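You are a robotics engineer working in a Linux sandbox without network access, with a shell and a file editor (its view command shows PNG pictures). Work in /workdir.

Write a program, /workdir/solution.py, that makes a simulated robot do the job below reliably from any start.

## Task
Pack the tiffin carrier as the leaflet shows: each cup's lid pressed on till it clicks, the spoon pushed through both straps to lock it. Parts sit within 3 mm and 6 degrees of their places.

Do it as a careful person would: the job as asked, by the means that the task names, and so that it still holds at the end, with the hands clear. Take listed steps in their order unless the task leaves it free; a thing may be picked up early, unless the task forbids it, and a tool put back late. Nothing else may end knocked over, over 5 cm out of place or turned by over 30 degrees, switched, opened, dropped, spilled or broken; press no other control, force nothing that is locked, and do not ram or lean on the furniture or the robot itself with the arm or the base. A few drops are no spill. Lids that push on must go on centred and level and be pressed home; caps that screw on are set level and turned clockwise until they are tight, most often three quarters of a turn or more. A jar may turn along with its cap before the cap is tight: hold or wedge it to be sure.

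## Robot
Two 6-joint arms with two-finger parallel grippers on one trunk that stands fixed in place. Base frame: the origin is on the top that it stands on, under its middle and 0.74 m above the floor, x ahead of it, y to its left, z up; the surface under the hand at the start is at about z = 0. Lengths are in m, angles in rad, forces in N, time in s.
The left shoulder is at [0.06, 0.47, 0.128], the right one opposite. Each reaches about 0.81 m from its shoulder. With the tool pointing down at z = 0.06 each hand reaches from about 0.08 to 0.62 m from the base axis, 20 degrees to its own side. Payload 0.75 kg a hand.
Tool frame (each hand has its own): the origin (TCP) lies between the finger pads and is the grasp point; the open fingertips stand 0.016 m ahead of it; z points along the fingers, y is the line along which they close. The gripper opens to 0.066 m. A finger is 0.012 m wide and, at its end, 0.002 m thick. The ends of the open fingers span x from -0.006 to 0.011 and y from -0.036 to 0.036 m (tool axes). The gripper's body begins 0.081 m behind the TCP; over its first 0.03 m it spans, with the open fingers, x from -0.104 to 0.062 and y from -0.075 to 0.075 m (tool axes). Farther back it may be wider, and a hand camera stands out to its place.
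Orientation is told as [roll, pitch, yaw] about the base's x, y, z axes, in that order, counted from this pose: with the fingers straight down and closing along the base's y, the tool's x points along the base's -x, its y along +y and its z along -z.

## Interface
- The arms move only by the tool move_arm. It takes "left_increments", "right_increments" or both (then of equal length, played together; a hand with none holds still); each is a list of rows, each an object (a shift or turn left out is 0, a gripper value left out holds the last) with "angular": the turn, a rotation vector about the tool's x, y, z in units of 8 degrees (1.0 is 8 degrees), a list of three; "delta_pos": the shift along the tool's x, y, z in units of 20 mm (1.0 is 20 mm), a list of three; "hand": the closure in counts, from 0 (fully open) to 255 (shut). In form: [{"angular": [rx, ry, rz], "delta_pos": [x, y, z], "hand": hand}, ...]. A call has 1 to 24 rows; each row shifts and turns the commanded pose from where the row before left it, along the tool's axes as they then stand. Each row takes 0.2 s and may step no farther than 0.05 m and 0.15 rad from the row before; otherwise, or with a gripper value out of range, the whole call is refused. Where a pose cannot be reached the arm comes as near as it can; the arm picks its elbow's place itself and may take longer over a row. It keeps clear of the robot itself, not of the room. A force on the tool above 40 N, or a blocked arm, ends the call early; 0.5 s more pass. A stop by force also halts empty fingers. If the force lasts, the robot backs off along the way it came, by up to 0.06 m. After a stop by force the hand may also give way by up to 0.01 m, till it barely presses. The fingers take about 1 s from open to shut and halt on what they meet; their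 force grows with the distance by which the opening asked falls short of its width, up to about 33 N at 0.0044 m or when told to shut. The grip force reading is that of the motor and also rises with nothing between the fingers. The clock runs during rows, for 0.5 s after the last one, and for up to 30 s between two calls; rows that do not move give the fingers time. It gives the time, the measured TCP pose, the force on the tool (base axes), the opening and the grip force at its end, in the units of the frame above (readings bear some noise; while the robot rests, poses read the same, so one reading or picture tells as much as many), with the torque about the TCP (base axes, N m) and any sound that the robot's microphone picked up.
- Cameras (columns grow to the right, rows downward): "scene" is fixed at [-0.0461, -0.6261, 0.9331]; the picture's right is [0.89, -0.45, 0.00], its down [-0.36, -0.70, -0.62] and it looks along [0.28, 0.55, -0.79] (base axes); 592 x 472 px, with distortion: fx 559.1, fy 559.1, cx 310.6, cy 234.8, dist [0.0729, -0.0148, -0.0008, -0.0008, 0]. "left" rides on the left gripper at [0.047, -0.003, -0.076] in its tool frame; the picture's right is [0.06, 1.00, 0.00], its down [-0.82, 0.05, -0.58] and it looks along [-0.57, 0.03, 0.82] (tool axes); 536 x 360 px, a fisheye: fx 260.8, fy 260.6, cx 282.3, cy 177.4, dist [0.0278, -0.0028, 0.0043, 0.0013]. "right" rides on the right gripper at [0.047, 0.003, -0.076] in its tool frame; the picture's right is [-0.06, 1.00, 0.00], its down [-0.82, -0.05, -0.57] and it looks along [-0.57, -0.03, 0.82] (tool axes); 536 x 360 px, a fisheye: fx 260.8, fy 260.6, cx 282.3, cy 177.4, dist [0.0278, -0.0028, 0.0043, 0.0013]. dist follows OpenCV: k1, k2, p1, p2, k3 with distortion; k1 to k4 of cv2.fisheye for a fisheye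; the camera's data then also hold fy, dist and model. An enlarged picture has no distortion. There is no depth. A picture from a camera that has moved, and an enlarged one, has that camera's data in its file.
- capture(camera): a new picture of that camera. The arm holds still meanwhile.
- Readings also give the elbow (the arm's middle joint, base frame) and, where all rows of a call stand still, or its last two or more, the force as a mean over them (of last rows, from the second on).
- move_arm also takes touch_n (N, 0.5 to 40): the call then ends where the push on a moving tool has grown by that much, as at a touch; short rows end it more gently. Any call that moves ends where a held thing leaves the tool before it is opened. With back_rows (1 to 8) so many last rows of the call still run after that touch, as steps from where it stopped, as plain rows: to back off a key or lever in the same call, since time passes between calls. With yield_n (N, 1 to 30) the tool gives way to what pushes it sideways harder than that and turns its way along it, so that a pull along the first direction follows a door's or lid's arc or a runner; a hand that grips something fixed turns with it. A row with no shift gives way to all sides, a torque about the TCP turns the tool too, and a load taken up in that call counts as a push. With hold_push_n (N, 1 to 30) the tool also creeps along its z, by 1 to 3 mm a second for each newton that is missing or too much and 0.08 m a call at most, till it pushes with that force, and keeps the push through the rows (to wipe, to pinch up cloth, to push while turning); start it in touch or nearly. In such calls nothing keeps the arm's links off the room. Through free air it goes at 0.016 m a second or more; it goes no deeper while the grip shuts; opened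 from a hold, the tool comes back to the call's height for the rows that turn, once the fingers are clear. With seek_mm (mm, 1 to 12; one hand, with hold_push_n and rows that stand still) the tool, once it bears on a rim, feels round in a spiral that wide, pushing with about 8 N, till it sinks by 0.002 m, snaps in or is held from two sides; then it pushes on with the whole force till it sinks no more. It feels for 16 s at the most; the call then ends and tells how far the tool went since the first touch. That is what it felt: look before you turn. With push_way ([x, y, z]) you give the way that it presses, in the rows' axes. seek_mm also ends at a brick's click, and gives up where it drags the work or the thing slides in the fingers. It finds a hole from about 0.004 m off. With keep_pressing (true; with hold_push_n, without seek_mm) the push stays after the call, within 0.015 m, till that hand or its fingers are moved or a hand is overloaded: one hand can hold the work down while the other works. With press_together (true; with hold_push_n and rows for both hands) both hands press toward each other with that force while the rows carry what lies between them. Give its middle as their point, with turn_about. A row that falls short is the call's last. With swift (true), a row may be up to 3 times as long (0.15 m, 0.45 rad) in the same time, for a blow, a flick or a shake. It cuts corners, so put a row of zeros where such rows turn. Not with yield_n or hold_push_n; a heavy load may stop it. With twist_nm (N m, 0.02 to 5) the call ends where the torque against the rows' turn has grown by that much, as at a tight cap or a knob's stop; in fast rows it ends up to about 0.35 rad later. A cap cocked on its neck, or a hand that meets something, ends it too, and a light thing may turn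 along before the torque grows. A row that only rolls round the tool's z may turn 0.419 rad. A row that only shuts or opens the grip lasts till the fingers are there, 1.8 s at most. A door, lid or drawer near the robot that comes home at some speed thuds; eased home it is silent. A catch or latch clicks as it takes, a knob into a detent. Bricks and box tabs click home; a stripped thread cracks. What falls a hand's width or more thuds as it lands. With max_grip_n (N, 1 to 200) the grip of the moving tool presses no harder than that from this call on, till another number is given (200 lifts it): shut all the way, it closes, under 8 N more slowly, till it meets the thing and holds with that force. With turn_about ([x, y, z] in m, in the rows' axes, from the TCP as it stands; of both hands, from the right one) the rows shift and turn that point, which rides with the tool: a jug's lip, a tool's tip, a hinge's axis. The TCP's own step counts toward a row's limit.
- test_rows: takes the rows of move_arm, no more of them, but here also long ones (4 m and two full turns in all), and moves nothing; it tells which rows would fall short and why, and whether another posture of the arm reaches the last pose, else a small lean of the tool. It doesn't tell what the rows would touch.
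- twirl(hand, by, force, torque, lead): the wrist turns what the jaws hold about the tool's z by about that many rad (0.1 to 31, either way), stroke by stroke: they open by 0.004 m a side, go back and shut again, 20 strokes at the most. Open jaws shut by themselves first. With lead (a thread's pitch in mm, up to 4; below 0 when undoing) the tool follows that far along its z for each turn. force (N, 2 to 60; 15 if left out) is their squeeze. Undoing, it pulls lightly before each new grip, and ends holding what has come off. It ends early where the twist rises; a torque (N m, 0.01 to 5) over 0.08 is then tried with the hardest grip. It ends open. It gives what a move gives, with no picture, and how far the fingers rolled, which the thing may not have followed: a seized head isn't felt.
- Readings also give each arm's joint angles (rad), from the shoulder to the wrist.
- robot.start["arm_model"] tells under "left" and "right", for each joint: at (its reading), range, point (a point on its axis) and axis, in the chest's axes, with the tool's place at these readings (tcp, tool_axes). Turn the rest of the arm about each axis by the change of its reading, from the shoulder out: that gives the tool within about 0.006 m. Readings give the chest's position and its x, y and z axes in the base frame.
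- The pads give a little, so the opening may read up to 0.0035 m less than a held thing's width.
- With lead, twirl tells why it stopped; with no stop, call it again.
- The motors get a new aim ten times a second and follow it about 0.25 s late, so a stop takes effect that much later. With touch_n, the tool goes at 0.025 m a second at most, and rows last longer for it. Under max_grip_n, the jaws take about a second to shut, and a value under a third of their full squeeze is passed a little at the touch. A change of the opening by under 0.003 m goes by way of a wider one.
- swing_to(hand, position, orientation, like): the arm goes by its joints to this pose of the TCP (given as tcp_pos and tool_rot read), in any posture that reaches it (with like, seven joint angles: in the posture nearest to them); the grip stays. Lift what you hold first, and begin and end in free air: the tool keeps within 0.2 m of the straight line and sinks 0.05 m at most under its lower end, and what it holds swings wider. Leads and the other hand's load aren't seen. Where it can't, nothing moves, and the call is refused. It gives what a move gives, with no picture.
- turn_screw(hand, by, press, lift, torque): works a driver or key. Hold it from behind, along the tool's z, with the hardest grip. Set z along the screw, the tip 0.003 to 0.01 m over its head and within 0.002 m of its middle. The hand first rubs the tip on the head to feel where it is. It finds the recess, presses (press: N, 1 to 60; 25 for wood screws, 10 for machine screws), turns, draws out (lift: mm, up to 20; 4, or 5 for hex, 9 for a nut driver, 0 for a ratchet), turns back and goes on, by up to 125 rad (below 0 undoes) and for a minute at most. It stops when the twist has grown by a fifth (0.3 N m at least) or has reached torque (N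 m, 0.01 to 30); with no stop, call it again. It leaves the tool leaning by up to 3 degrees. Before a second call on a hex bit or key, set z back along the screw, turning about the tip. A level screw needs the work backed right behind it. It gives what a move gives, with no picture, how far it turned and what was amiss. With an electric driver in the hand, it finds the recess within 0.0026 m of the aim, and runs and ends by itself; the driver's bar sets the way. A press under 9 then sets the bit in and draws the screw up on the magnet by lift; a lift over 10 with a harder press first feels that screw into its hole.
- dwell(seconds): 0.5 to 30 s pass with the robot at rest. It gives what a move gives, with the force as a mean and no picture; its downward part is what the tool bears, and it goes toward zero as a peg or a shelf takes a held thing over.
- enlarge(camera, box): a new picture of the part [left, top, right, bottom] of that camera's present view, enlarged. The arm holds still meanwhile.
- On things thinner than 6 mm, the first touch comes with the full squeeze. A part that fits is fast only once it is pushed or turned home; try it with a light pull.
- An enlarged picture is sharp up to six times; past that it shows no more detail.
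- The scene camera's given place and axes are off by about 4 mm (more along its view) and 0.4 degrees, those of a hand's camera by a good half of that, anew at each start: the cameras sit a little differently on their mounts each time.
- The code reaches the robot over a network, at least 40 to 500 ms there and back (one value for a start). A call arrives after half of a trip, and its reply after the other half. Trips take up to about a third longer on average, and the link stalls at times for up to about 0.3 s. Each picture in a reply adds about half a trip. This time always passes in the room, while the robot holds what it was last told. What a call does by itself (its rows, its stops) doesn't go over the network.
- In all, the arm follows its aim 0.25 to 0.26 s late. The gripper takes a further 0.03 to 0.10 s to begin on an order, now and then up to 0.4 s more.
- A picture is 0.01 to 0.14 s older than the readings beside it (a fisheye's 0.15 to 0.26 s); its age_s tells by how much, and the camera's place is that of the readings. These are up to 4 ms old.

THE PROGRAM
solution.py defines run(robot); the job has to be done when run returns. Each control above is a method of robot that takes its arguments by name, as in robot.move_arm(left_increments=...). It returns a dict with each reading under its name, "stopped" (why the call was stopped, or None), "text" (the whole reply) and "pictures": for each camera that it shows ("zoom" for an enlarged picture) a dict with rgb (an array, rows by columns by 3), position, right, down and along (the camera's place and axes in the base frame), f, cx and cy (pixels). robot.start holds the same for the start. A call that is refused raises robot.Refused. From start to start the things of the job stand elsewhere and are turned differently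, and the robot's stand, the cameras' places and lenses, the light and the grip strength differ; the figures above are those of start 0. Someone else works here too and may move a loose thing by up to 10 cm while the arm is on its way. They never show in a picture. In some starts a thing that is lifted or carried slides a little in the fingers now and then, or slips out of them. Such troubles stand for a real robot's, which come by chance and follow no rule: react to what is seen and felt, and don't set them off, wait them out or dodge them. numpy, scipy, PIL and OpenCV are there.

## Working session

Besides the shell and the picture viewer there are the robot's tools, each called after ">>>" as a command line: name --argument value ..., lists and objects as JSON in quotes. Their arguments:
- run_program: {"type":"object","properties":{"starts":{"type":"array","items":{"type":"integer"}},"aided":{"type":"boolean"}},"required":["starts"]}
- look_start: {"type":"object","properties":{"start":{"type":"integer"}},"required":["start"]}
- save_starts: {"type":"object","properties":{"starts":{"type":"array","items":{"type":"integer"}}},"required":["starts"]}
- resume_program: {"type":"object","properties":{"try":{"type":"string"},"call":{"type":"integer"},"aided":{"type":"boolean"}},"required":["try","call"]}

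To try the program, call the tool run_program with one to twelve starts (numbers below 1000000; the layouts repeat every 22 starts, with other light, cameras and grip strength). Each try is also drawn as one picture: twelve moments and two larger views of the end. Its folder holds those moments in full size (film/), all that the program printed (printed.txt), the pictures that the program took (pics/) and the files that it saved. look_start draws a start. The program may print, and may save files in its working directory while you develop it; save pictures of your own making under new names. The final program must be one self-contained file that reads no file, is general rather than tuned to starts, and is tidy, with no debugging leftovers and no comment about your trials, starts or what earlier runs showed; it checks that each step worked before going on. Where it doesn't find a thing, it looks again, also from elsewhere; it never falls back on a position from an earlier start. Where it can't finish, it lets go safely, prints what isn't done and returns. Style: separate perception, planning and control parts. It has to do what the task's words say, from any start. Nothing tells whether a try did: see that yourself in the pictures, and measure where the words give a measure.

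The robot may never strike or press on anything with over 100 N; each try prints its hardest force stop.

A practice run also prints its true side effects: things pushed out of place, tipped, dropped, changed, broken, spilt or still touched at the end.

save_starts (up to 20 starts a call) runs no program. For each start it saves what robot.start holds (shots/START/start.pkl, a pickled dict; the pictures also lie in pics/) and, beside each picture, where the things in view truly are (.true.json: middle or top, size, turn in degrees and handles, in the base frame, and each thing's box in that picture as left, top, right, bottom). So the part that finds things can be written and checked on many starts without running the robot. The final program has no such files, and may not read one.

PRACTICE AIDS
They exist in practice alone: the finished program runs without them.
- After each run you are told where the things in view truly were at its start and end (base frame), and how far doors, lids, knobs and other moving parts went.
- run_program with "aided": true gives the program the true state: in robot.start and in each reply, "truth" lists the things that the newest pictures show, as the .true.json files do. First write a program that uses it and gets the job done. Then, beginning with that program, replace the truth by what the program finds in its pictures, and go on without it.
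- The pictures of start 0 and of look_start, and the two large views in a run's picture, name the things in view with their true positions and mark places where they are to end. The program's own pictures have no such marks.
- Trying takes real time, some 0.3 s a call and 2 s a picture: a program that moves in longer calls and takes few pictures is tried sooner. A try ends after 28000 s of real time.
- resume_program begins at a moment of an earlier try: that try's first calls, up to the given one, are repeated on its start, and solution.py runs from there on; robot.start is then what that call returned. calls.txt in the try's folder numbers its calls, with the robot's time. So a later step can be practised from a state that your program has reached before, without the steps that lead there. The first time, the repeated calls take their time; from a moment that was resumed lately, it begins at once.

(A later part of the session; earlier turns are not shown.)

```bash
cd /workdir && cat src/60_planning.py src/70_control.py
```

```text
# ======================================================================================
# Planning: grasps and seats
# ======================================================================================

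FRAME_FLOOR, TIER_PITCH, TIER_FLOOR, LID_SEAT, STRAP_TOP, CUP_RADIUS = 5, 56, 6, 27, 203.3, 32.9
CUP_BEARINGS = 90 * DEG, 210 * DEG, 330 * DEG
HOVER = 70 * MM
FINE, FAIR = (1.2, 2.5), (2.2, 4)


class Grasp:
    """The tool's pose in a part's axes, the part's width there, and the openings to take it and let it go."""

    def __init__(self, tool, width, opening, release, cost=0):
        self.tool, self.width, self.opening, self.release, self.cost = tool, width, opening, release, cost


def pinch(point, bearing, lean, roll):
    """The tool pose that closes along the bearing, its pads reaching down to the point."""
    rot = rot_z((bearing - 90) * DEG) @ rot_x(roll * DEG) @ rot_y(lean * DEG) @ TOOL_DOWN
    pad = np.multiply(point, MM) + UP * PAD_RADIUS * (abs(rot[2, 0]) + abs(rot[2, 2]))
    return pose(pad - rot @ PAD, rot)


def both_ways(*angles):
    return [0] + [side * angle for angle in angles for side in (-1, 1)]


def grasps_for(thing):
    """Leaning costs something, and so does a poor view of the part from the hand's camera."""
    def family(point, bearings, leans, sizes, cost=0, roll=0):
        return [Grasp(pinch(point, bearing, lean, roll), *np.multiply(sizes, MM), cost + abs(lean) / 15)
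                for bearing in bearings for lean in leans]

    steep = np.array(both_ways(15, 28, 38, 45, 50, 54))
    back, forth = steep[steep <= 0], steep[steep > 0]
    if thing.kind == "lid":
        options = family((0, 0, 9.8), [0], steep, (12.4, 30, 20))
    elif thing.kind in ROUND:
        options = (family((26, 0, 23.5), [0, 180], [0, -12, -24], (2.8, 16, 8))
                   + family((26, 0, 23.5), [0, 180], [12, 24], (2.8, 16, 8), 1)
                   + family((0, 0, 17), [0], back, (53.5, 66, 66), 0.3)
                   + family((0, 0, 17), [0], forth, (53.5, 66, 66), 2))
    elif thing.kind == "cover":
        options = family((0, 0, 37.5), [0], steep[:9], (8.1, 30, 24))
    elif thing.kind == "spoon":
        neck, sizes = (62, 0, -3.5), (13, 40, 36)
        options = [grasp for roll in both_ways(8, 16)
                   for bearing, leans, cost in ((-90, back, 0), (-90, forth, 8), (90, steep, 8))
                   for grasp in family(neck, [bearing], leans, sizes, cost + abs(roll) / 4, roll)]
    else:
        floor = 49 if thing.kind == "rice tier" else 44
        options = [grasp for angle in both_ways(15, 30) for grasp in
                   family(rot_z(angle * DEG) @ [0, 62.7, floor], [90 + angle, angle - 90],
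                          both_ways(12, 24), (3.3, 18, 10), abs(angle) / 15)]
    return sorted(options, key=lambda grasp: grasp.cost)


def symmetries(thing):
    count = 24 if thing.kind in ROUND else 1 if thing.kind == "spoon" else 2
    return [pose(rot=rot_z(2 * np.pi * k / count)) for k in range(count)]


class Seat:
    """Where a part goes, on a base or on the table (None).

    Its way holds the part's poses from its place back to free air; the robot looks at each
    of these stations, and has an aim for how near it comes (mm, across and along the way).
    The part is pressed on with the forces in turn and has to end within the play. A part
    that clicks onto its base then goes on to another seat, and takes the base along.
    """

    def __init__(self, base, place, stations, axis=UP, forces=(2,), play=(4, 4), then=None):
        self.base, self.forces, self.play, self.then = base, forces, np.multiply(play, MM), then
        self.way = [place @ pose(np.multiply(axis, offset * MM)) for offset in stations]
        self.aims = list(stations.values())

    def pose(self, station=0):
        return base_of(self.base) @ self.way[station]

    def poses(self):
        return [self.pose(station) for station in range(len(self.way))]

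    def direction(self):
        return unit(self.pose(1)[:3, 3] - self.pose()[:3, 3])

    def nearest_turn(self, thing):
        """The turn that leaves the thing looking the same and best lines its axes up with the seat."""
        angle = yaw_of(inverse(thing.pose()) @ self.pose())
        step = 2 * np.pi / len(symmetries(thing))
        return pose(rot=rot_z(angle if thing.kind in ROUND else step * round(angle / step)))

    def miss(self, thing, station=0):
        return deviation(thing.pose() @ self.nearest_turn(thing), self.pose(station), thing.shape.skin,
                         self.direction())

    def station_of(self, thing):
        """The station at which the thing is, or None if it is off the way."""
        misses = np.array([self.miss(thing, station) for station in range(len(self.way))])
        station = int(misses[:, 1].argmin())
        return station if (misses[station] < [8 * MM, 35 * MM]).all() else None

    def holds(self, thing):
        return thing.bearer is self.base and not self.then and (self.miss(thing) < self.play).all()


def tier_seat(frame, level):
    """Tiers and the cover go down between the straps, which run between their lugs."""
    height = FRAME_FLOOR + level * TIER_PITCH
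    top = STRAP_TOP + 8 - height
    stations = {top - depth: FAIR for depth in (135, 75, 56, 44, 21, 12, 0) if top - depth > 14}
    return Seat(frame, pose(UP * height * MM), {0: FAIR, 7: FAIR, **stations}, forces=(3,))


def cup_place(bearing):
    return pose(rot_z(bearing) @ [CUP_RADIUS, 0, TIER_FLOOR] * MM)


def cup_seat(dish, bearing):
    return Seat(dish, cup_place(bearing), {0: FINE, 6: FINE, 20: FAIR, 37: FAIR, 68: FAIR})


def lid_seat(cup, dish, bearing):
    """Once the lid is on, the cup is set right by it."""
    closed = Seat(dish, raised(cup_place(bearing), LID_SEAT * MM), {0: FINE, 5: FINE, 37: FAIR, 68: FAIR},
                  play=(2.2, 4))
    return Seat(cup, pose(UP * LID_SEAT * MM), {0: (2.2, 4.5), 8: FINE, 20: FAIR, 40: FAIR},
                forces=(4, 7, 11, 15), then=closed)


def spoon_seat(frame, side):
    """The blade passes the middle of the first slot and dips a little toward the cover."""
    line = pose(rot=rot_z(side)) @ pose([67.5 * MM, 0, 184.7 * MM], rot_y(-0.6 * DEG))
    guided = 3, 4
    stations = {0: (3.5, 0.9), 8: guided, 20: guided, 30: FAIR, 45: FAIR, 90: guided, 135: guided, 153: guided,
                163: FINE, 185: FAIR}
    return Seat(frame, line @ pose([-39.2 * MM, 0, 0]), stations, axis=(1, 0, 0), forces=(), play=(7, 2.2))


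def table_seat(thing, x, y, yaw):
    lying = pose(UP * 3.4 * MM, rot_y(-1.35 * DEG)) if thing.kind == "spoon" else pose()
    return Seat(None, pose([x, y, 0], rot_z(yaw)) @ lying, {0: (4, 4), 8: (4, 4), 45: (4, 4)})


# ======================================================================================
# Planning: clearance, transfers and paths
# ======================================================================================

Transfer = namedtuple("Transfer", "cost limb grasp turn seat")
TOO_COSTLY, RELAY_COST, FREE_AIR = 30, 3, 20 * MM


def gap_between(movers, obstacles, limit):
    """The least distance between two lists of placed shapes, or the limit if that is less."""
    centres = np.array([carry(place, shape.centre) for shape, place in obstacles])
    radii = np.array([shape.radius for shape, _ in obstacles])
    for shape, place in movers:
        for k in np.flatnonzero(norm(centres - carry(place, shape.centre)) < radii + shape.radius + limit):
            other, where = obstacles[k]
            relative = inverse(where) @ place
            limit = other.gap_to(carry(relative, shape.skin), limit)
            limit = shape.gap_to(carry(inverse(relative), other.skin), limit)
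            if limit <= 0:
                return 0
    return limit


def height_of(movers):
    return min((shape.skin @ place[2, :3]).min() + place[2, 3] for shape, place in movers)


def strain(joints):
    """What a posture costs: more near the joints' limits and with the arm stretched."""
    room = np.minimum(joints - JOINT_LOW, JOINT_HIGH - joints).min()
    if room < 0.03 or joints[2] < 0.42 or joints[4] < 0.2:
        return np.inf
    return (2 * max(0, 1 - room / 0.25) ** 2 + 8 * max(0, 1.15 - joints[2]) ** 2
            + 4 * max(0, 0.6 - joints[4]) + 0.04 * joints[5] ** 2)


def straight(limb, start, goal, step=4 * MM):
    """The joint path on which the tool goes straight from one pose to another."""
    delta = difference(goal, start)
    count = int(max(norm(delta[:3]) / step, norm(delta[3:]) / 0.05)) + 1
    return [limb.solve(nudged(start, delta * (k + 1) / count)) for k in range(count)]


class Planner:
    """Chooses arms, grasps, spots and paths in the world as it is known."""

    def __init__(self, world):
        self.world = world

    def obstacles(self, mover):
        things = [(thing.shape, thing.pose()) for thing in self.world.things if not thing.goes_with(mover)]
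        return self.world.fixtures() + things

    def overhang(self, points):
        """How far points lie beyond the part of the table on which the job's things were seen."""
        planes = self.world.ground.equations
        return max(0, (points[:, :2] @ planes[:, :2].T + planes[:, 2]).max())

    def crowding(self, limb, tools, opening, obstacles):
        """What it costs that the arm passes near things at these poses."""
        gap = 15 * MM
        for tool in tools:
            upper, fore, palm, *fingers = limb.shapes(limb.solve(tool), opening)
            gap = min(height_of([fore, palm]), gap_between([fore, palm], obstacles, 2 * gap)) / 2
            gap = gap_between([upper, *fingers], obstacles, gap)
            if gap < 1.2 * MM:
                return np.inf
        return 9 * MM / gap - 0.6 + 12 * self.overhang(carry(tools[0], PALM.skin[::12]))

    def stances(self, thing, places, taking):
        """A function of limb and grasp: the cost and the thing's turn that suit these places best."""
        obstacles, turns = self.obstacles(thing), symmetries(thing)

        @lru_cache(maxsize=None)
        def stance(limb, grasp):
            ways = [[place @ turn @ grasp.tool for place in places] for turn in turns]
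            strains = [max(strain(limb.true_joints(tool) - limb.errors[:6]) for tool in (way[0], way[-1]))
                       for way in ways]
            best = TOO_COSTLY, None
            for k in np.argsort(strains):
                if strains[k] < best[0] - 0.2:
                    opening = grasp.opening if taking else grasp.release
                    cost = strains[k] + self.crowding(limb, ways[k], opening, obstacles)
                    best = (cost, turns[k]) if cost < best[0] else best
            return best
        return stance

    def cheapest(self, grasps, taking, putting, seat, bound):
        best = Transfer(bound, None, None, None, seat)
        for grasp, limb in itertools.product(grasps, self.world.limbs.values()):
            if grasp.cost < best.cost and grasp.cost + taking(limb, grasp)[0] < best.cost:
                cost = grasp.cost + taking(limb, grasp)[0] + putting(limb, grasp)[0]
                if cost < best.cost:
                    best = Transfer(cost, limb, grasp, taking(limb, grasp)[1], seat)
        return best

    def transfer(self, thing, seat):
        """The best way to bring a thing to a seat, or else to a spot from which that is easier."""
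        grasps = grasps_for(thing)
        taking = self.stances(thing, [raised(thing.pose(), height) for height in (0, 25 * MM, HOVER)], True)
        putting = self.stances(thing, seat.poses(), False)
        best = self.cheapest(grasps, taking, putting, seat, TOO_COSTLY)
        for spot in self.spots(thing)[:8 if thing.kind in ROUND else 60] if best.cost > RELAY_COST + 3 else []:
            resting = self.stances(thing, spot.poses(), True)
            first = self.cheapest(grasps, taking, resting, spot, best.cost - RELAY_COST)
            second = self.cheapest(grasps, resting, putting, seat, best.cost - RELAY_COST - first.cost)
            if first.limb and second.limb:
                best = first._replace(cost=first.cost + second.cost + RELAY_COST)
        if best.limb is None:
            raise Setback(f"no arm can bring the {thing.kind} to its place")
        return best

    def effort(self, thing, seat):
        """What it costs to put a thing on a seat, if it can be taken in any way."""
        putting = self.stances(thing, seat.poses(), False)
        return self.cheapest(grasps_for(thing), lambda *_: (0, None), putting, seat, TOO_COSTLY).cost

    def turn_for(self, thing, grasp, seat):
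        """The turn at which a thing best goes to a seat as it sits in the hand, or None."""
        actual = Grasp(inverse(thing.local), grasp.width, grasp.opening, grasp.release)
        return self.stances(thing, seat.poses(), False)(thing.bearer, actual)[1]

    def spots(self, thing):
        """Seats on free parts of the table; roomy ones near to both arms come first."""
        obstacles, options = self.obstacles(thing), []
        yaws = np.arange(0, 2 * np.pi / len(symmetries(thing)) - DEG, 30 * DEG)
        for x, y, yaw in itertools.product(np.arange(0.1, 0.56, 0.04), np.arange(-0.32, 0.6, 0.04), yaws):
            seat = table_seat(thing, x, y, yaw)
            if self.overhang(carry(seat.pose(), thing.shape.skin[::6])) == 0:
                gap = gap_between([(thing.shape, seat.pose())], obstacles, 3 * FREE_AIR)
                if gap > FREE_AIR:
                    reach = max(norm(limb.shoulder[:2, 3] - [x, y]) for limb in self.world.limbs.values())
                    options.append((reach - 2 * gap, seat))
        return [seat for _, seat in sorted(options, key=lambda option: option[0])]

    def gauge(self, limb, opening=None):
        """A function of the joints: the gap between the limb with its load and all else."""
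        others = [link for other in self.world.limbs.values() if other is not limb for link in other.shapes()]
        obstacles = self.obstacles(limb) + others
        carried = [(t.shape, inverse(limb.pose()) @ t.pose()) for t in self.world.things if t.goes_with(limb)]

        def gap(joints, floor=0):
            links = limb.shapes(joints, opening)
            load = [(shape, links[2][1] @ local) for shape, local in carried]
            least = min(height_of(links[1:] + load) - floor, gap_between(links[2:3] + load, links[:1], 2 * FREE_AIR))
            return min(gap_between(links[1:] + load, obstacles, least), 3 * gap_between(links[:1], obstacles, 0.01))
        return gap

    def rise(self, limb):
        """How far the tool has to go straight up to be in free air, or as free as it can get."""
        gap, gaps = self.gauge(limb), []
        for height in np.arange(13) * FREE_AIR:
            joints = limb.solve(raised(limb.pose(), height))
            if gaps and (gaps[-1] > 1.1 * FREE_AIR or np.isinf(strain(joints))):
                break
            gaps.append(gap(joints))
        return np.argmax(gaps) * FREE_AIR

    def route(self, limb, goal, lowest):
        """Joint paths up and across to where a straight way leads on to the goal; a load stays upright."""
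        held, gap = self.world.held_by(limb), self.gauge(limb)

        def upright(joints):
            return limb.solve(levelled(limb.pose(joints) @ held.local) @ inverse(held.local)) if held else joints

        def via(tool, height, radius):
            tool = raised(tool, max(0, max(lowest, height) - tool[2, 3]))
            outward = (tool[:3, 3] - limb.shoulder[:3, 3]) * [1, 1, 0]
            for reach in np.linspace(min(radius, norm(outward)), 0.36, 16):
                joints = limb.solve(pose(unit(outward) * reach - outward) @ tool)
                if np.isfinite(strain(joints)):
                    break
            return joints

        def across(first, last):
            length = norm(limb.pose(last)[:3, 3] - limb.pose(first)[:3, 3])
            count = int(abs(last - first).max() / 0.05 + length / 0.025)
            return [upright(first + (last - first) * (k + 1) / (count + 1)) for k in range(count)] + [last]

        needs = [min(FREE_AIR, 0.7 * gap(end)) for end in (limb.joints, limb.solve(goal))]
        best = -0.6 * FREE_AIR, None
        for radius, height in itertools.product((1, 0.4, 0.28), (0.1, 0.15, 0.2, 0.25, 0.28, 0.31, 0.34)):
            first, last = via(limb.pose(), height, radius), via(goal, height, radius)
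            legs = [straight(limb, limb.pose(), limb.pose(first), 0.015), across(first, last),
                    straight(limb, limb.pose(last), goal, 0.015)]
            path = np.concatenate(legs)
            if (path < JOINT_LOW).any() or (path > JOINT_HIGH).any() or abs(np.diff(path, axis=0)).max() > 0.6:
                continue
            spare = 0
            for leg, need, floor in ((legs[1], FREE_AIR, 55 * MM), (legs[0], needs[0], 0), (legs[2], needs[1], 0)):
                for joints in leg:
                    if spare > best[0] and need > 0:
                        spare = min(spare, (gap(joints, floor) / need - 1) * FREE_AIR)
            best = (spare, legs[:2]) if spare > best[0] else best
            if spare == 0:
                break
        if best[1] is None:
            raise Setback("there is no free way for the arm")
        return best[1]


# ======================================================================================
# Control
# ======================================================================================

FAST, STEADY, SLOW = 0.17, 0.06, 0.03


class Arm:
    """Drives a limb. A joint rests off its command by its droop and trails it by its friction."""

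    FRICTION = np.array([[3, 9, 8, 2.5, 4.5, 2.5], [0, 1.8, 0, 0, 0, 0]]) * 1e-3
    DROOP = np.array([[0, 3.5, 0, 0, 1.5, 0], [0, 3, 1.7, 8, 4, 0]]) * 1e-3
    COMPLIANCE = np.array([7, 4.2, 2, 25, 12, 60]) * 1e-3

    def __init__(self, robot, world, limb):
        self.robot, self.world, self.limb = robot, world, limb
        self.aim, self.aim_known = limb.reckoned(limb.joints), False
        self.trims = {way: np.zeros(6) for way in (-1, 1)}
        self.reply, self.clicked = robot.start, False

    def call(self, control, **arguments):
        try:
            self.reply = control(**arguments)
        except self.robot.Refused as refusal:
            raise Setback(f"a move was refused: {refusal}") from refusal
        self.clicked |= any(sound in str(self.reply.get("heard")) for sound in ("snap", "click"))
        for limb in self.world.limbs.values():
            before = limb.joints
            limb.read(self.reply)
            self.world.unsettle(limb, 0.002 * np.sqrt(abs(limb.joints - before)))
        if self.reply["stopped"]:
            self.aim = self.limb.reckoned(self.limb.joints)
            raise Setback(f"the arm stopped: {self.reply['stopped']}")

    def play(self, rows, opening):
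        if opening is not None:
            rows[0]["hand"] = int(round(255 * (1 - opening / FULL_OPENING)))
        for chunk in np.array_split(rows, -(-len(rows) // 24)):
            self.call(self.robot.move_arm, **{self.limb.name + "_increments": list(chunk)})

    def command(self, joints, ways, push=0 * UP):
        """The joint command that holds these readings, each joint moving one way or resting."""
        held = self.world.held_by(self.limb)
        forces = [(2, PAD, -push)] + ([(2, held.local[:3, 3], -UP * WEIGHTS[held.kind])] if held else [])
        load = gravity_torques(joints)
        trim = (self.trims[1] * (1 + ways) + self.trims[-1] * (1 - ways)) / 2
        return (joints + trim + ways * (self.FRICTION[0] + self.FRICTION[1] * abs(load))
                - self.DROOP[0] - self.DROOP[1] * load - self.COMPLIANCE * joint_torques(joints, forces))

    def send(self, commands, opening=None):
        """Plays joint commands as rows; the robot keeps its last aim between calls."""
        rows = []
        for goal in map(self.limb.reckoned, commands):
            start, delta = self.aim, difference(goal, self.aim)
            count = int(max(norm(delta[:3]) / 0.048, norm(delta[3:]) / 0.145)) + 1
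            for k in range(count):
                aim = nudged(start, delta * (k + 1) / count)
                step = inverse(self.aim) @ aim
                rows.append({"delta_pos": (step[:3, 3] / 0.02).tolist(),
                             "angular": (vector_of(step[:3, :3]) / (8 * DEG)).tolist()})
                self.aim = aim
        self.play(rows, opening)

    def regain_aim(self):
        """Sets the robot's aim anew; this needs free air."""
        name, reply = self.limb.name, self.reply
        self.limb.read(reply)
        self.aim, self.aim_known = self.limb.reckoned(self.limb.joints), True
        self.call(self.robot.swing_to, hand=name, position=reply[name + "_tcp_pos"],
                  orientation=reply[name + "_tool_rot"], like=reply[name + "_joint angles"])

    def paced(self, path, speed):
        """One joint vector for each row of a path, starting and ending softly."""
        tools = [self.limb.reckoned(joints) for joints in path]
        deltas = np.array([difference(b, a) for a, b in zip(tools, tools[1:])])
        effort = np.cumsum(np.r_[0, np.maximum(norm(deltas[:, :3]), 0.3 * norm(deltas[:, 3:])) + 1e-9])
        count = int(effort[-1] / (0.2 * speed) + min(2, effort[-1] / 0.01)) + 1
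        rates = np.minimum(2.5, np.minimum(np.arange(count), np.arange(count)[::-1]) + 1)
        marks = np.cumsum(rates) / rates.sum() * effort[-1]
        return list(np.array([np.interp(marks, effort, column) for column in np.transpose(path)]).T)

    def follow(self, legs, speed, free=True, opening=None):
        """Follows joint paths, leading each joint by its friction; in free air it learns the lead."""
        commands, last = [], self.limb.joints
        for path in legs:
            rows = self.paced([last] + path, speed)
            moves = np.ptp([last] + rows, axis=0) > 0.0012
            for joints in rows:
                ways, last = np.sign(joints - last) * moves, joints
                commands.append(self.command(joints, ways))
        self.send(commands + commands[-1:] + [self.command(last, 0)], opening)
        if free:
            for way, trim in self.trims.items():
                trim += 0.3 * (ways == way) * np.clip(last - self.limb.joints, -0.008, 0.008)
                trim.clip(-0.015, 0.015, out=trim)

    def travel(self, legs):
        if not self.aim_known:
            self.regain_aim()
        self.follow(legs, FAST)
        self.aim_known = abs(self.limb.joints - legs[-1][-1]).max() < 0.05

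    def slide(self, goal, speed=STEADY, free=True, opening=None):
        path = straight(self.limb, self.limb.pose(), goal)
        if abs(np.diff([self.limb.joints] + path, axis=0)).max() > 0.6:
            raise Setback("the arm cannot go straight there")
        self.follow([path], speed, free, opening)

    def settle(self, goal, points, tolerance, direction=UP, free=True):
        """Tries until these points of the tool are within the tolerance (mm, across and along)."""
        for _ in range(5):
            if (deviation(self.limb.pose(), goal, points, direction) < np.multiply(tolerance, MM)).all():
                break
            self.slide(goal, SLOW, free)

    def press(self, goal, push):
        """Aims at the goal while the fingertips push with this force."""
        joints = self.limb.solve(goal)
        ways = np.clip((self.limb.solve(pose(unit(push) * MM) @ goal) - joints) / 0.001, -1, 1)
        start = joints_for(inverse(self.limb.shoulder) @ self.aim)
        self.send(np.linspace(start, self.command(joints, ways, push), 4)[1:])

    def relax(self):
        self.send([self.command(self.limb.joints, 0)])

    def grip(self, opening):
        self.play([{}], opening)
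```

```bash
cd /workdir && cat src/80_job.py tools/dev.py exp/full.py exp/short.py tools/build.sh
```

```text
# ======================================================================================
# The job: handling one thing
# ======================================================================================

SAFE_HEIGHT = 0.31
FINGERTIPS = np.array([PAD + [0, 0.01, 0], PAD - [0, 0.01, 0]])


def view(x, y, yaw, lean=0):
    return pose([x, y, SAFE_HEIGHT], rot_z(yaw * DEG) @ rot_y(lean * DEG) @ TOOL_DOWN)


RESTS = {"left": view(0.30, 0.47, 35), "right": view(0.06, -0.88, -90)}
VIEWS = [("left", RESTS["left"]), ("right", view(0.28, -0.46, 100, 10)), ("right", view(0.36, -0.33, 35, 10)),
         ("left", view(0.24, 0.27, -105, 10)), ("left", view(0.36, 0.25, -20)), ("left", view(0.25, 0.45, 115, 10))]


class Handler:
    """Takes things and puts them down, looking before and after each step."""

    def __init__(self, robot):
        self.world = World(robot.start)
        self.eyes, self.planner = Eyes(robot, self.world), Planner(self.world)
        self.tracker = Tracker(self.eyes)
        self.arms = {limb: Arm(robot, self.world, limb) for limb in self.world.limbs.values()}
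        self.limb, self.grasp = self.world.limbs["left"], None

    @property
    def arm(self):
        return self.arms[self.limb]

    def lift(self, limb):
        rise = self.planner.rise(limb)
        if rise:
            self.arms[limb].slide(raised(limb.pose(), rise))

    def approach(self, limb, goal, lowest=0):
        """Takes the tool through free air to where a straight way leads on to the goal."""
        self.lift(limb)
        self.arms[limb].travel(self.planner.route(limb, goal, lowest))

    def park(self, *limbs):
        for limb in limbs:
            if deviation(limb.pose(), RESTS[limb.name], PALM.skin).max() > 0.04:
                self.approach(limb, RESTS[limb.name], SAFE_HEIGHT)

    def survey(self, wanted, least=0):
        """Looks over the table from ever more places, until the wanted things are found."""
        world = self.world
        self.park(self.limb, *self.arms)
        overview = self.eyes.overview()
        self.tracker.take_stock(overview)
        for place in Search(self.eyes, overview).rods():
            world.note(ROD, place)
        for count, (opening, (name, goal)) in enumerate(itertools.product((FULL_OPENING, 5 * MM), VIEWS)):
            limb = world.limbs[name]
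            if count >= least and not set(wanted) & set(world.missing):
                break
            with suppress(Setback):
                self.approach(limb, goal, SAFE_HEIGHT)
                if not world.held_by(limb) and abs(limb.opening - opening) > 3 * MM:
                    self.arms[limb].grip(opening)
                picture = self.eyes.calibrate(limb)
                self.tracker.take_stock(picture)
                for place in Search(self.eyes, picture).rods() if name == "right" else []:
                    world.note(ROD, place)

    def seek(self, thing):
        """Looks for a missing thing near where it was, and then all over the table."""
        eyes, world = self.eyes, self.world
        if thing in world.things:
            Search(eyes, eyes.hand_picture(self.limb)).run()
        if thing in world.things and thing in world.missing:
            Search(eyes, eyes.scene_picture(thing, margin=0.14)).run()
        if thing in world.missing:
            self.survey([thing])
        if thing in world.missing:
            raise Unfinished(f"the {thing.kind} is nowhere to be seen")

    def take(self, thing, transfer):
        def above(height):
            return raised(thing.pose() @ grasp.tool, height)

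        self.park(*(limb for limb in self.arms if limb is not transfer.limb))
        limb, grasp = self.limb, self.grasp = transfer.limb, transfer.grasp
        arm, eyes, tracker = self.arm, self.eyes, self.tracker
        thing.local = thing.local @ transfer.turn
        hover = above(HOVER)
        self.approach(limb, hover)
        if norm(difference(limb.pose(), hover)[:3]) > 25 * MM:
            tracker.check_frame(eyes.scene_picture(tracker.frame, margin=0.08))
            arm.slide(hover, FAST / 2)
        if self.planner.gauge(limb, FULL_OPENING)(limb.joints) > FREE_AIR / 2:
            arm.grip(FULL_OPENING)
        picture = eyes.calibrate(limb)
        Search(eyes, picture).check_yaw(thing)
        tracker.recognise(picture, thing)
        tracker.review(picture, hover, thing)
        if deviation(above(HOVER), hover, FINGERTIPS).max() > 15 * MM:
            raise Setback("it has been moved")
        arm.slide(above(27 * MM), opening=grasp.opening)
        tracker.recognise(eyes.hand_picture(limb), thing)
        arm.settle(above(25 * MM), FINGERTIPS, (2.5, 6))
        arm.slide(above(3 * MM))
        arm.settle(above(0), FINGERTIPS, (1, 1.5))
        arm.grip(0)
        if abs(limb.opening - grasp.width) > min(3 * MM, 0.6 * grasp.width):
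            arm.grip(grasp.opening)
            self.world.loosen(thing, NUDGED)
            raise Setback("the fingers missed it")
        self.world.hand_over(thing, limb)
        self.world.loosen(thing, slip_of(thing) + spread(1, 1, 1, 1))

    def check_hold(self, thing):
        if self.limb.opening < 0.45 * self.grasp.width:
            self.world.lose(thing)
            raise Setback("it has slipped out of the fingers")

    def deliver(self, thing, seat):
        """Carries what is held to a seat and presses it on; unless it has to click, it is let go there."""
        station = seat.station_of(thing)
        if station is None:
            self.lift(self.limb)
            self.check_hold(thing)
            self.eyes.measure(self.eyes.hand_picture(self.limb), thing, slip_of(thing), 9 * slip_of(thing))
            turn, station = self.planner.turn_for(thing, self.grasp, seat), len(seat.way) - 1
            if turn is None:
                raise Setback("it cannot be put there as it sits in the hand")
            thing.local = thing.local @ inverse(turn)
            self.approach(self.limb, seat.pose(station) @ inverse(thing.local))
        else:
            thing.local = thing.local @ seat.nearest_turn(thing)
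        self.arm.clicked = False
        self.lead_in(thing, seat, station)
        self.press_on(thing, seat)
        if seat.then:
            self.world.loosen(seat.base, SLID)
            self.world.pin(thing, seat.pose(), spread(0.2, 0.4, 0.5, 50), seat.base)
            self.world.hand_over(seat.base, thing)
        else:
            self.let_go(thing, seat)

    def lead_in(self, thing, seat, station):
        """Leads what is held from station to station; where it snags or slides, it goes back by one."""
        limb, arm = self.limb, self.arm
        for _ in range(len(seat.way) + 10):
            if seat.then and arm.clicked:
                return
            self.check_hold(thing)
            if self.tracker.watch(limb, thing, seat) and (seat.miss(thing, station) < 4.5 * MM).all():
                arm.settle(seat.pose(station) @ inverse(thing.local), carry(thing.local, thing.shape.skin),
                           seat.aims[station], seat.direction(), free=station > 0)
                if station == 0:
                    return
                station -= 1
            else:
                station = min(station + 1, len(seat.way) - 1)
            arm.slide(seat.pose(station) @ inverse(thing.local), 1.5 * SLOW, free=station > 0)
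        raise Setback("it does not go in")

    def press_on(self, thing, seat):
        arm, goal = self.arm, seat.pose() @ inverse(thing.local)
        for force in seat.forces:
            arm.press(goal, -UP * force)
            if arm.clicked:
                break
        if seat.then and not arm.clicked:
            arm.slide(seat.pose(2) @ inverse(thing.local))
            self.world.loosen(seat.base, SLID)
            raise Setback("it did not click")
        if seat.forces:
            arm.relax()

    def let_go(self, thing, seat):
        self.world.hand_over(thing, seat.base)
        self.arm.grip(self.grasp.release)
        self.arm.slide(raised(self.limb.pose(), 45 * MM))
        self.tracker.see_off(self.limb, thing, seat)

    def spot_for(self, thing):
        """A free spot on the table for a thing as it sits in the hand, or None."""
        spots = self.planner.spots(thing)
        return next((spot for spot in spots if self.planner.turn_for(thing, self.grasp, spot) is not None), None)

    def fill(self, seat, thing):
        """Brings a thing to its seat; after a setback it goes on from how things then stand."""
        spot, setbacks = None, 0
        for _ in range(18):
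            seat = seat.then if seat.then and seat.base.bearer is thing else seat
            try:
                if self.tracker.frame in self.world.missing:
                    self.seek(self.tracker.frame)
                elif thing in self.world.missing:
                    self.seek(thing)
                elif thing.bearer is self.limb:
                    if setbacks:
                        self.arm.grip(0)
                        self.check_hold(thing)
                    self.deliver(thing, (self.spot_for(thing) if setbacks > 2 else spot) or seat)
                elif seat.holds(thing):
                    return
                else:
                    transfer = self.planner.transfer(thing, seat)
                    self.take(thing, transfer)
                    spot, setbacks = None if transfer.seat is seat else transfer.seat, 0
            except Setback as setback:
                print(f"{thing.kind}: {setback}")
                setbacks += 1
        raise Unfinished(f"the {thing.kind} could not be brought to its place")

    def withdraw(self):
        """Sets down what is still held and takes both hands away."""
        for _ in range(3):
            with suppress(Setback):
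                thing = self.world.held_by(self.limb)
                spot = thing and self.spot_for(thing)
                if spot:
                    self.deliver(thing, spot)
                self.park(self.limb, *self.arms)


# ======================================================================================
# The job: the leaflet's steps
# ======================================================================================

class Packer:
    """Packs the carrier from the bottom up."""

    def __init__(self, handler):
        self.handler, self.world, self.frame = handler, handler.world, handler.tracker.frame
        self.to_do = ["rice tier", "empty tier", *["pickle cup"] * 3, *["lid"] * 3,
                      "empty tier", *["chutney cup"] * 3, *["lid"] * 3, "cover", "spoon"]

    def pick(self, kind):
        if not self.world.loose(kind):
            self.handler.seek(next(thing for thing in self.world.missing if thing.kind == kind))
        return min(self.world.loose(kind), key=lambda thing: distance(thing, self.frame.pose()))

    def put_next(self, seat):
        thing = self.pick(self.to_do[0])
        self.handler.fill(seat, thing)
        self.to_do.pop(0)
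        return thing

    def lock_side(self):
        """The frame looks the same from both ends; the spoon's bowl goes where the arms reach better."""
        spoon = self.pick("spoon")
        return min((0, np.pi), key=lambda side: self.handler.planner.effort(spoon, spoon_seat(self.frame, side)))

    def pack(self):
        self.handler.survey(list(self.world.missing), least=2)
        self.pick("frame")
        self.put_next(tier_seat(self.frame, 0))
        side = self.lock_side()
        bearings = np.add(CUP_BEARINGS, side)
        for level in (1, 2):
            dish = self.put_next(tier_seat(self.frame, level))
            cups = [self.put_next(cup_seat(dish, bearing)) for bearing in bearings]
            for cup, bearing in zip(cups, bearings):
                self.put_next(lid_seat(cup, dish, bearing))
        self.put_next(tier_seat(self.frame, 3))
        self.put_next(spoon_seat(self.frame, side))


def run(robot):
    handler = Handler(robot)
    packer = Packer(handler)
    try:
        packer.pack()
    except (Setback, Unfinished) as reason:
        print(f"Not finished: {reason}. Not packed: {', '.join(packer.to_do)}.")
    handler.withdraw()
# ---------------- development wrapper (never part of the final file) ----------------
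import pickle, time, traceback
np.set_printoptions(precision=1, suppress=True, linewidth=200)
KIND={'tiffin frame':'frame','tiffin cover':'cover','locking spoon':'spoon','cup lid':'lid'}
class DEV: log=[]; lines=[]; truth=[]; t=0; npic=0; hook=None; fit=None; qs=[]; marks=[]
def say(*a):
    DEV.lines.append('%3d %5.0f '%(len(DEV.log),DEV.t)+' '.join(str(x) for x in a))
class Rec:
    def __init__(s,r):
        s.r=r; s.start=r.start; s.Refused=r.Refused; DEV.truth=r.start.get('truth',[])
    def __getattr__(s,name):
        def f(**kw):
            r=getattr(s.r,name)(**kw)
            d={k:v for k,v in r.items() if k!='pictures'}
            d['pictures']={c:{k:v for k,v in p.items() if k!='rgb'} for c,p in r.get('pictures',{}).items()}
            DEV.log.append((name,kw,d)); DEV.t=r.get('time',DEV.t); DEV.truth=r.get('truth') or DEV.truth
            extra=[l for l in r['text'].split('\n') if not l.startswith(('time','left_','right_','chest','left joints','right joints','taken'))]
            if (extra and name!='enlarge') or r['stopped']: say('  !!',name,r['stopped'],extra)
            return r
        return f
MID={'frame':101.7,'rice tier':31,'empty tier':31,'pickle cup':16,'chutney cup':16,'lid':10,'cover':25,'spoon':-2.6}
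def terr(thing):
    if thing.kind not in MID or not DEV.truth: return ''
    T=thing.pose(); c=carry(T,UP*MID[thing.kind]*MM)
    ts=[t for t in DEV.truth if KIND.get(t['name'],t['name'])==thing.kind]
    if not ts: return ''
    t=min(ts,key=lambda t:norm(t['centre']-c))
    e=(c-t['centre'])*1e3
    if norm(e)>60: return 'err far'
    y='' if thing.kind in ROUND else ' yaw %.1f'%((yaw_of(T)/DEG-t['yaw']+90)%180-90)
    return 'err %s%s tilt %.1f/%s'%(e,y,tilt_of(T)/DEG,t['tilt'])
def wrap(cls,name,after=None,before=None):
    f=getattr(cls,name)
    def g(s,*a,**k):
        b=before(s,*a,**k) if before else None
        r=f(s,*a,**k)
        if after: after(s,r,b,*a,**k)
        return r
    setattr(cls,name,g)
def _match(s,r,b,picture,anchor,samples,*a):
    if DEV.fit is None or r.quality>DEV.fit.quality+0.03: DEV.fit=r; DEV.sur=s.world.surprise(*s.reading(r,anchor))
    DEV.qs.append(round(r.quality*100))
    if not isinstance(anchor,Thing):
        say('   fit',picture.camera,'mount' if anchor else 'align','n',len(samples),'q %.2f'%r.quality,'sur %.0f'%s.world.surprise(*s.reading(r,anchor)),r.delta*1e3)
        if DEV.hook: DEV.hook(picture,anchor,r)
wrap(Eyes,'match',_match)
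def _m0(s,picture,thing,*a,**k): DEV.fit=None; DEV.qs=[]
def _m1(s,r,b,picture,thing,*a,**k):
    f=DEV.fit
    if f is not None: say('   see',picture.camera,thing.kind,r,'n',len(f.samples),'q','/'.join(map(str,DEV.qs)),'sur %.0f'%DEV.sur,f.delta[:3]*1e3,f.delta[3:]/DEG,terr(thing))
    if f is not None and DEV.hook: DEV.hook(picture,thing,f)
wrap(Eyes,'measure',_m1,_m0)
wrap(Arm,'follow',lambda s,r,b,legs,*a,**k: say('  mv',s.limb.name[0],(s.limb.pose()[:3,3]*1e3).round().astype(int),'miss',difference(s.limb.pose(),s.limb.pose(legs[-1][-1]))[:3]*1e3,'dq',(s.limb.joints-legs[-1][-1])*1e3,'F',s.reply[s.limb.name+'_force']))
wrap(Arm,'press',lambda s,r,b,goal,push,*a,**k: say('  press',push,'off',difference(s.limb.pose(),goal)*1e3,'F',s.reply[s.limb.name+'_force']))
wrap(Arm,'grip',lambda s,r,b,o,*a,**k: say('  grip %.1f -> %.1f'%(o*1e3,s.limb.opening*1e3),s.reply[s.limb.name+'_grasp_force']))
def desc(thing,tr):
    T=thing.pose()@tr.turn@tr.grasp.tool
    return '%s at %s by %s cost %.1f/%.1f w %.0f lean %.0f%s'%(thing.kind,(thing.pose()[:2,3]*1e3).round(),tr.limb.name,tr.cost,tr.grasp.cost,tr.grasp.width*1e3,np.arcsin(T[2,0])/DEG,'' if tr.seat.base else ' RELAY %s'%(tr.seat.pose()[:2,3]*1e3).round())
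wrap(Planner,'transfer',lambda s,r,b,thing,seat: say('== plan',desc(thing,r),'cpu %.0f'%(time.process_time()-b)),lambda *a: time.process_time())
def _w(s,r,b,limb,thing,seat):
    d=difference(inverse(seat.pose())@thing.pose()@seat.nearest_turn(thing),pose())
    tip=' tip %s'%(carry(inverse(s.frame.pose())@thing.pose(),[-.119,0,0])*1e3) if thing.kind=='spoon' else ''
    say('  AT',thing.kind,r,d[:3]*1e3,d[3:]/DEG,tip)
wrap(Tracker,'watch',_w)
_init=Setback.__init__
def _sb(s,*a): _init(s,*a); say('** SETBACK',*a)
Setback.__init__=_sb
def truth_things(w):
    for t in DEV.truth:
        k=KIND.get(t['name'],t['name'])
        thing=next((m for m in w.missing if m.kind==k),None)
        if thing: w.find(thing,pose(t['centre'][:2]+[0.0162 if k=='spoon' else 0],rot_z(t['yaw']*DEG)),spread(1,0.1,0.05,1))
def dev_run(robot,body):
    t0=time.process_time(); R=Rec(robot)
    try: body(R)
    except Exception: say(traceback.format_exc()); print(traceback.format_exc()[-200:])
    say('cpu %.0f'%(time.process_time()-t0))
    if type(robot).__name__ not in ('Fake','Replay'):
        pickle.dump((robot.start,DEV.log),open('log.pkl','wb')); open('dev.txt','w').write('\n'.join(DEV.lines)+'\n')
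body=run
def run(robot): dev_run(robot,body)
def pack(self):
    self.to_do=["rice tier","empty tier","empty tier","chutney cup","lid","cover","spoon"]
    self.handler.survey(list(self.world.missing), least=2)
    say('== missing',[t.kind for t in self.world.missing])
    self.pick("frame")
    self.put_next(tier_seat(self.frame, 0))
    side = self.lock_side()
    self.put_next(tier_seat(self.frame, 1)); dish=self.put_next(tier_seat(self.frame, 2))
    b=CUP_BEARINGS[1]+side
    cup=self.put_next(cup_seat(dish,b)); self.put_next(lid_seat(cup,dish,b))
    self.put_next(tier_seat(self.frame, 3))
    self.put_next(spoon_seat(self.frame, side))
Packer.pack=pack
body=run
def run(robot): dev_run(robot,body)
#!/bin/bash
# build.sh final | build.sh [experiment.py]
cd /workdir
if [ "$1" = final ]; then cat src/*.py > solution.py; else cat src/*.py tools/dev.py ${1:-exp/full.py} > solution.py; fi
python3 -m py_compile solution.py && wc -l solution.py
```

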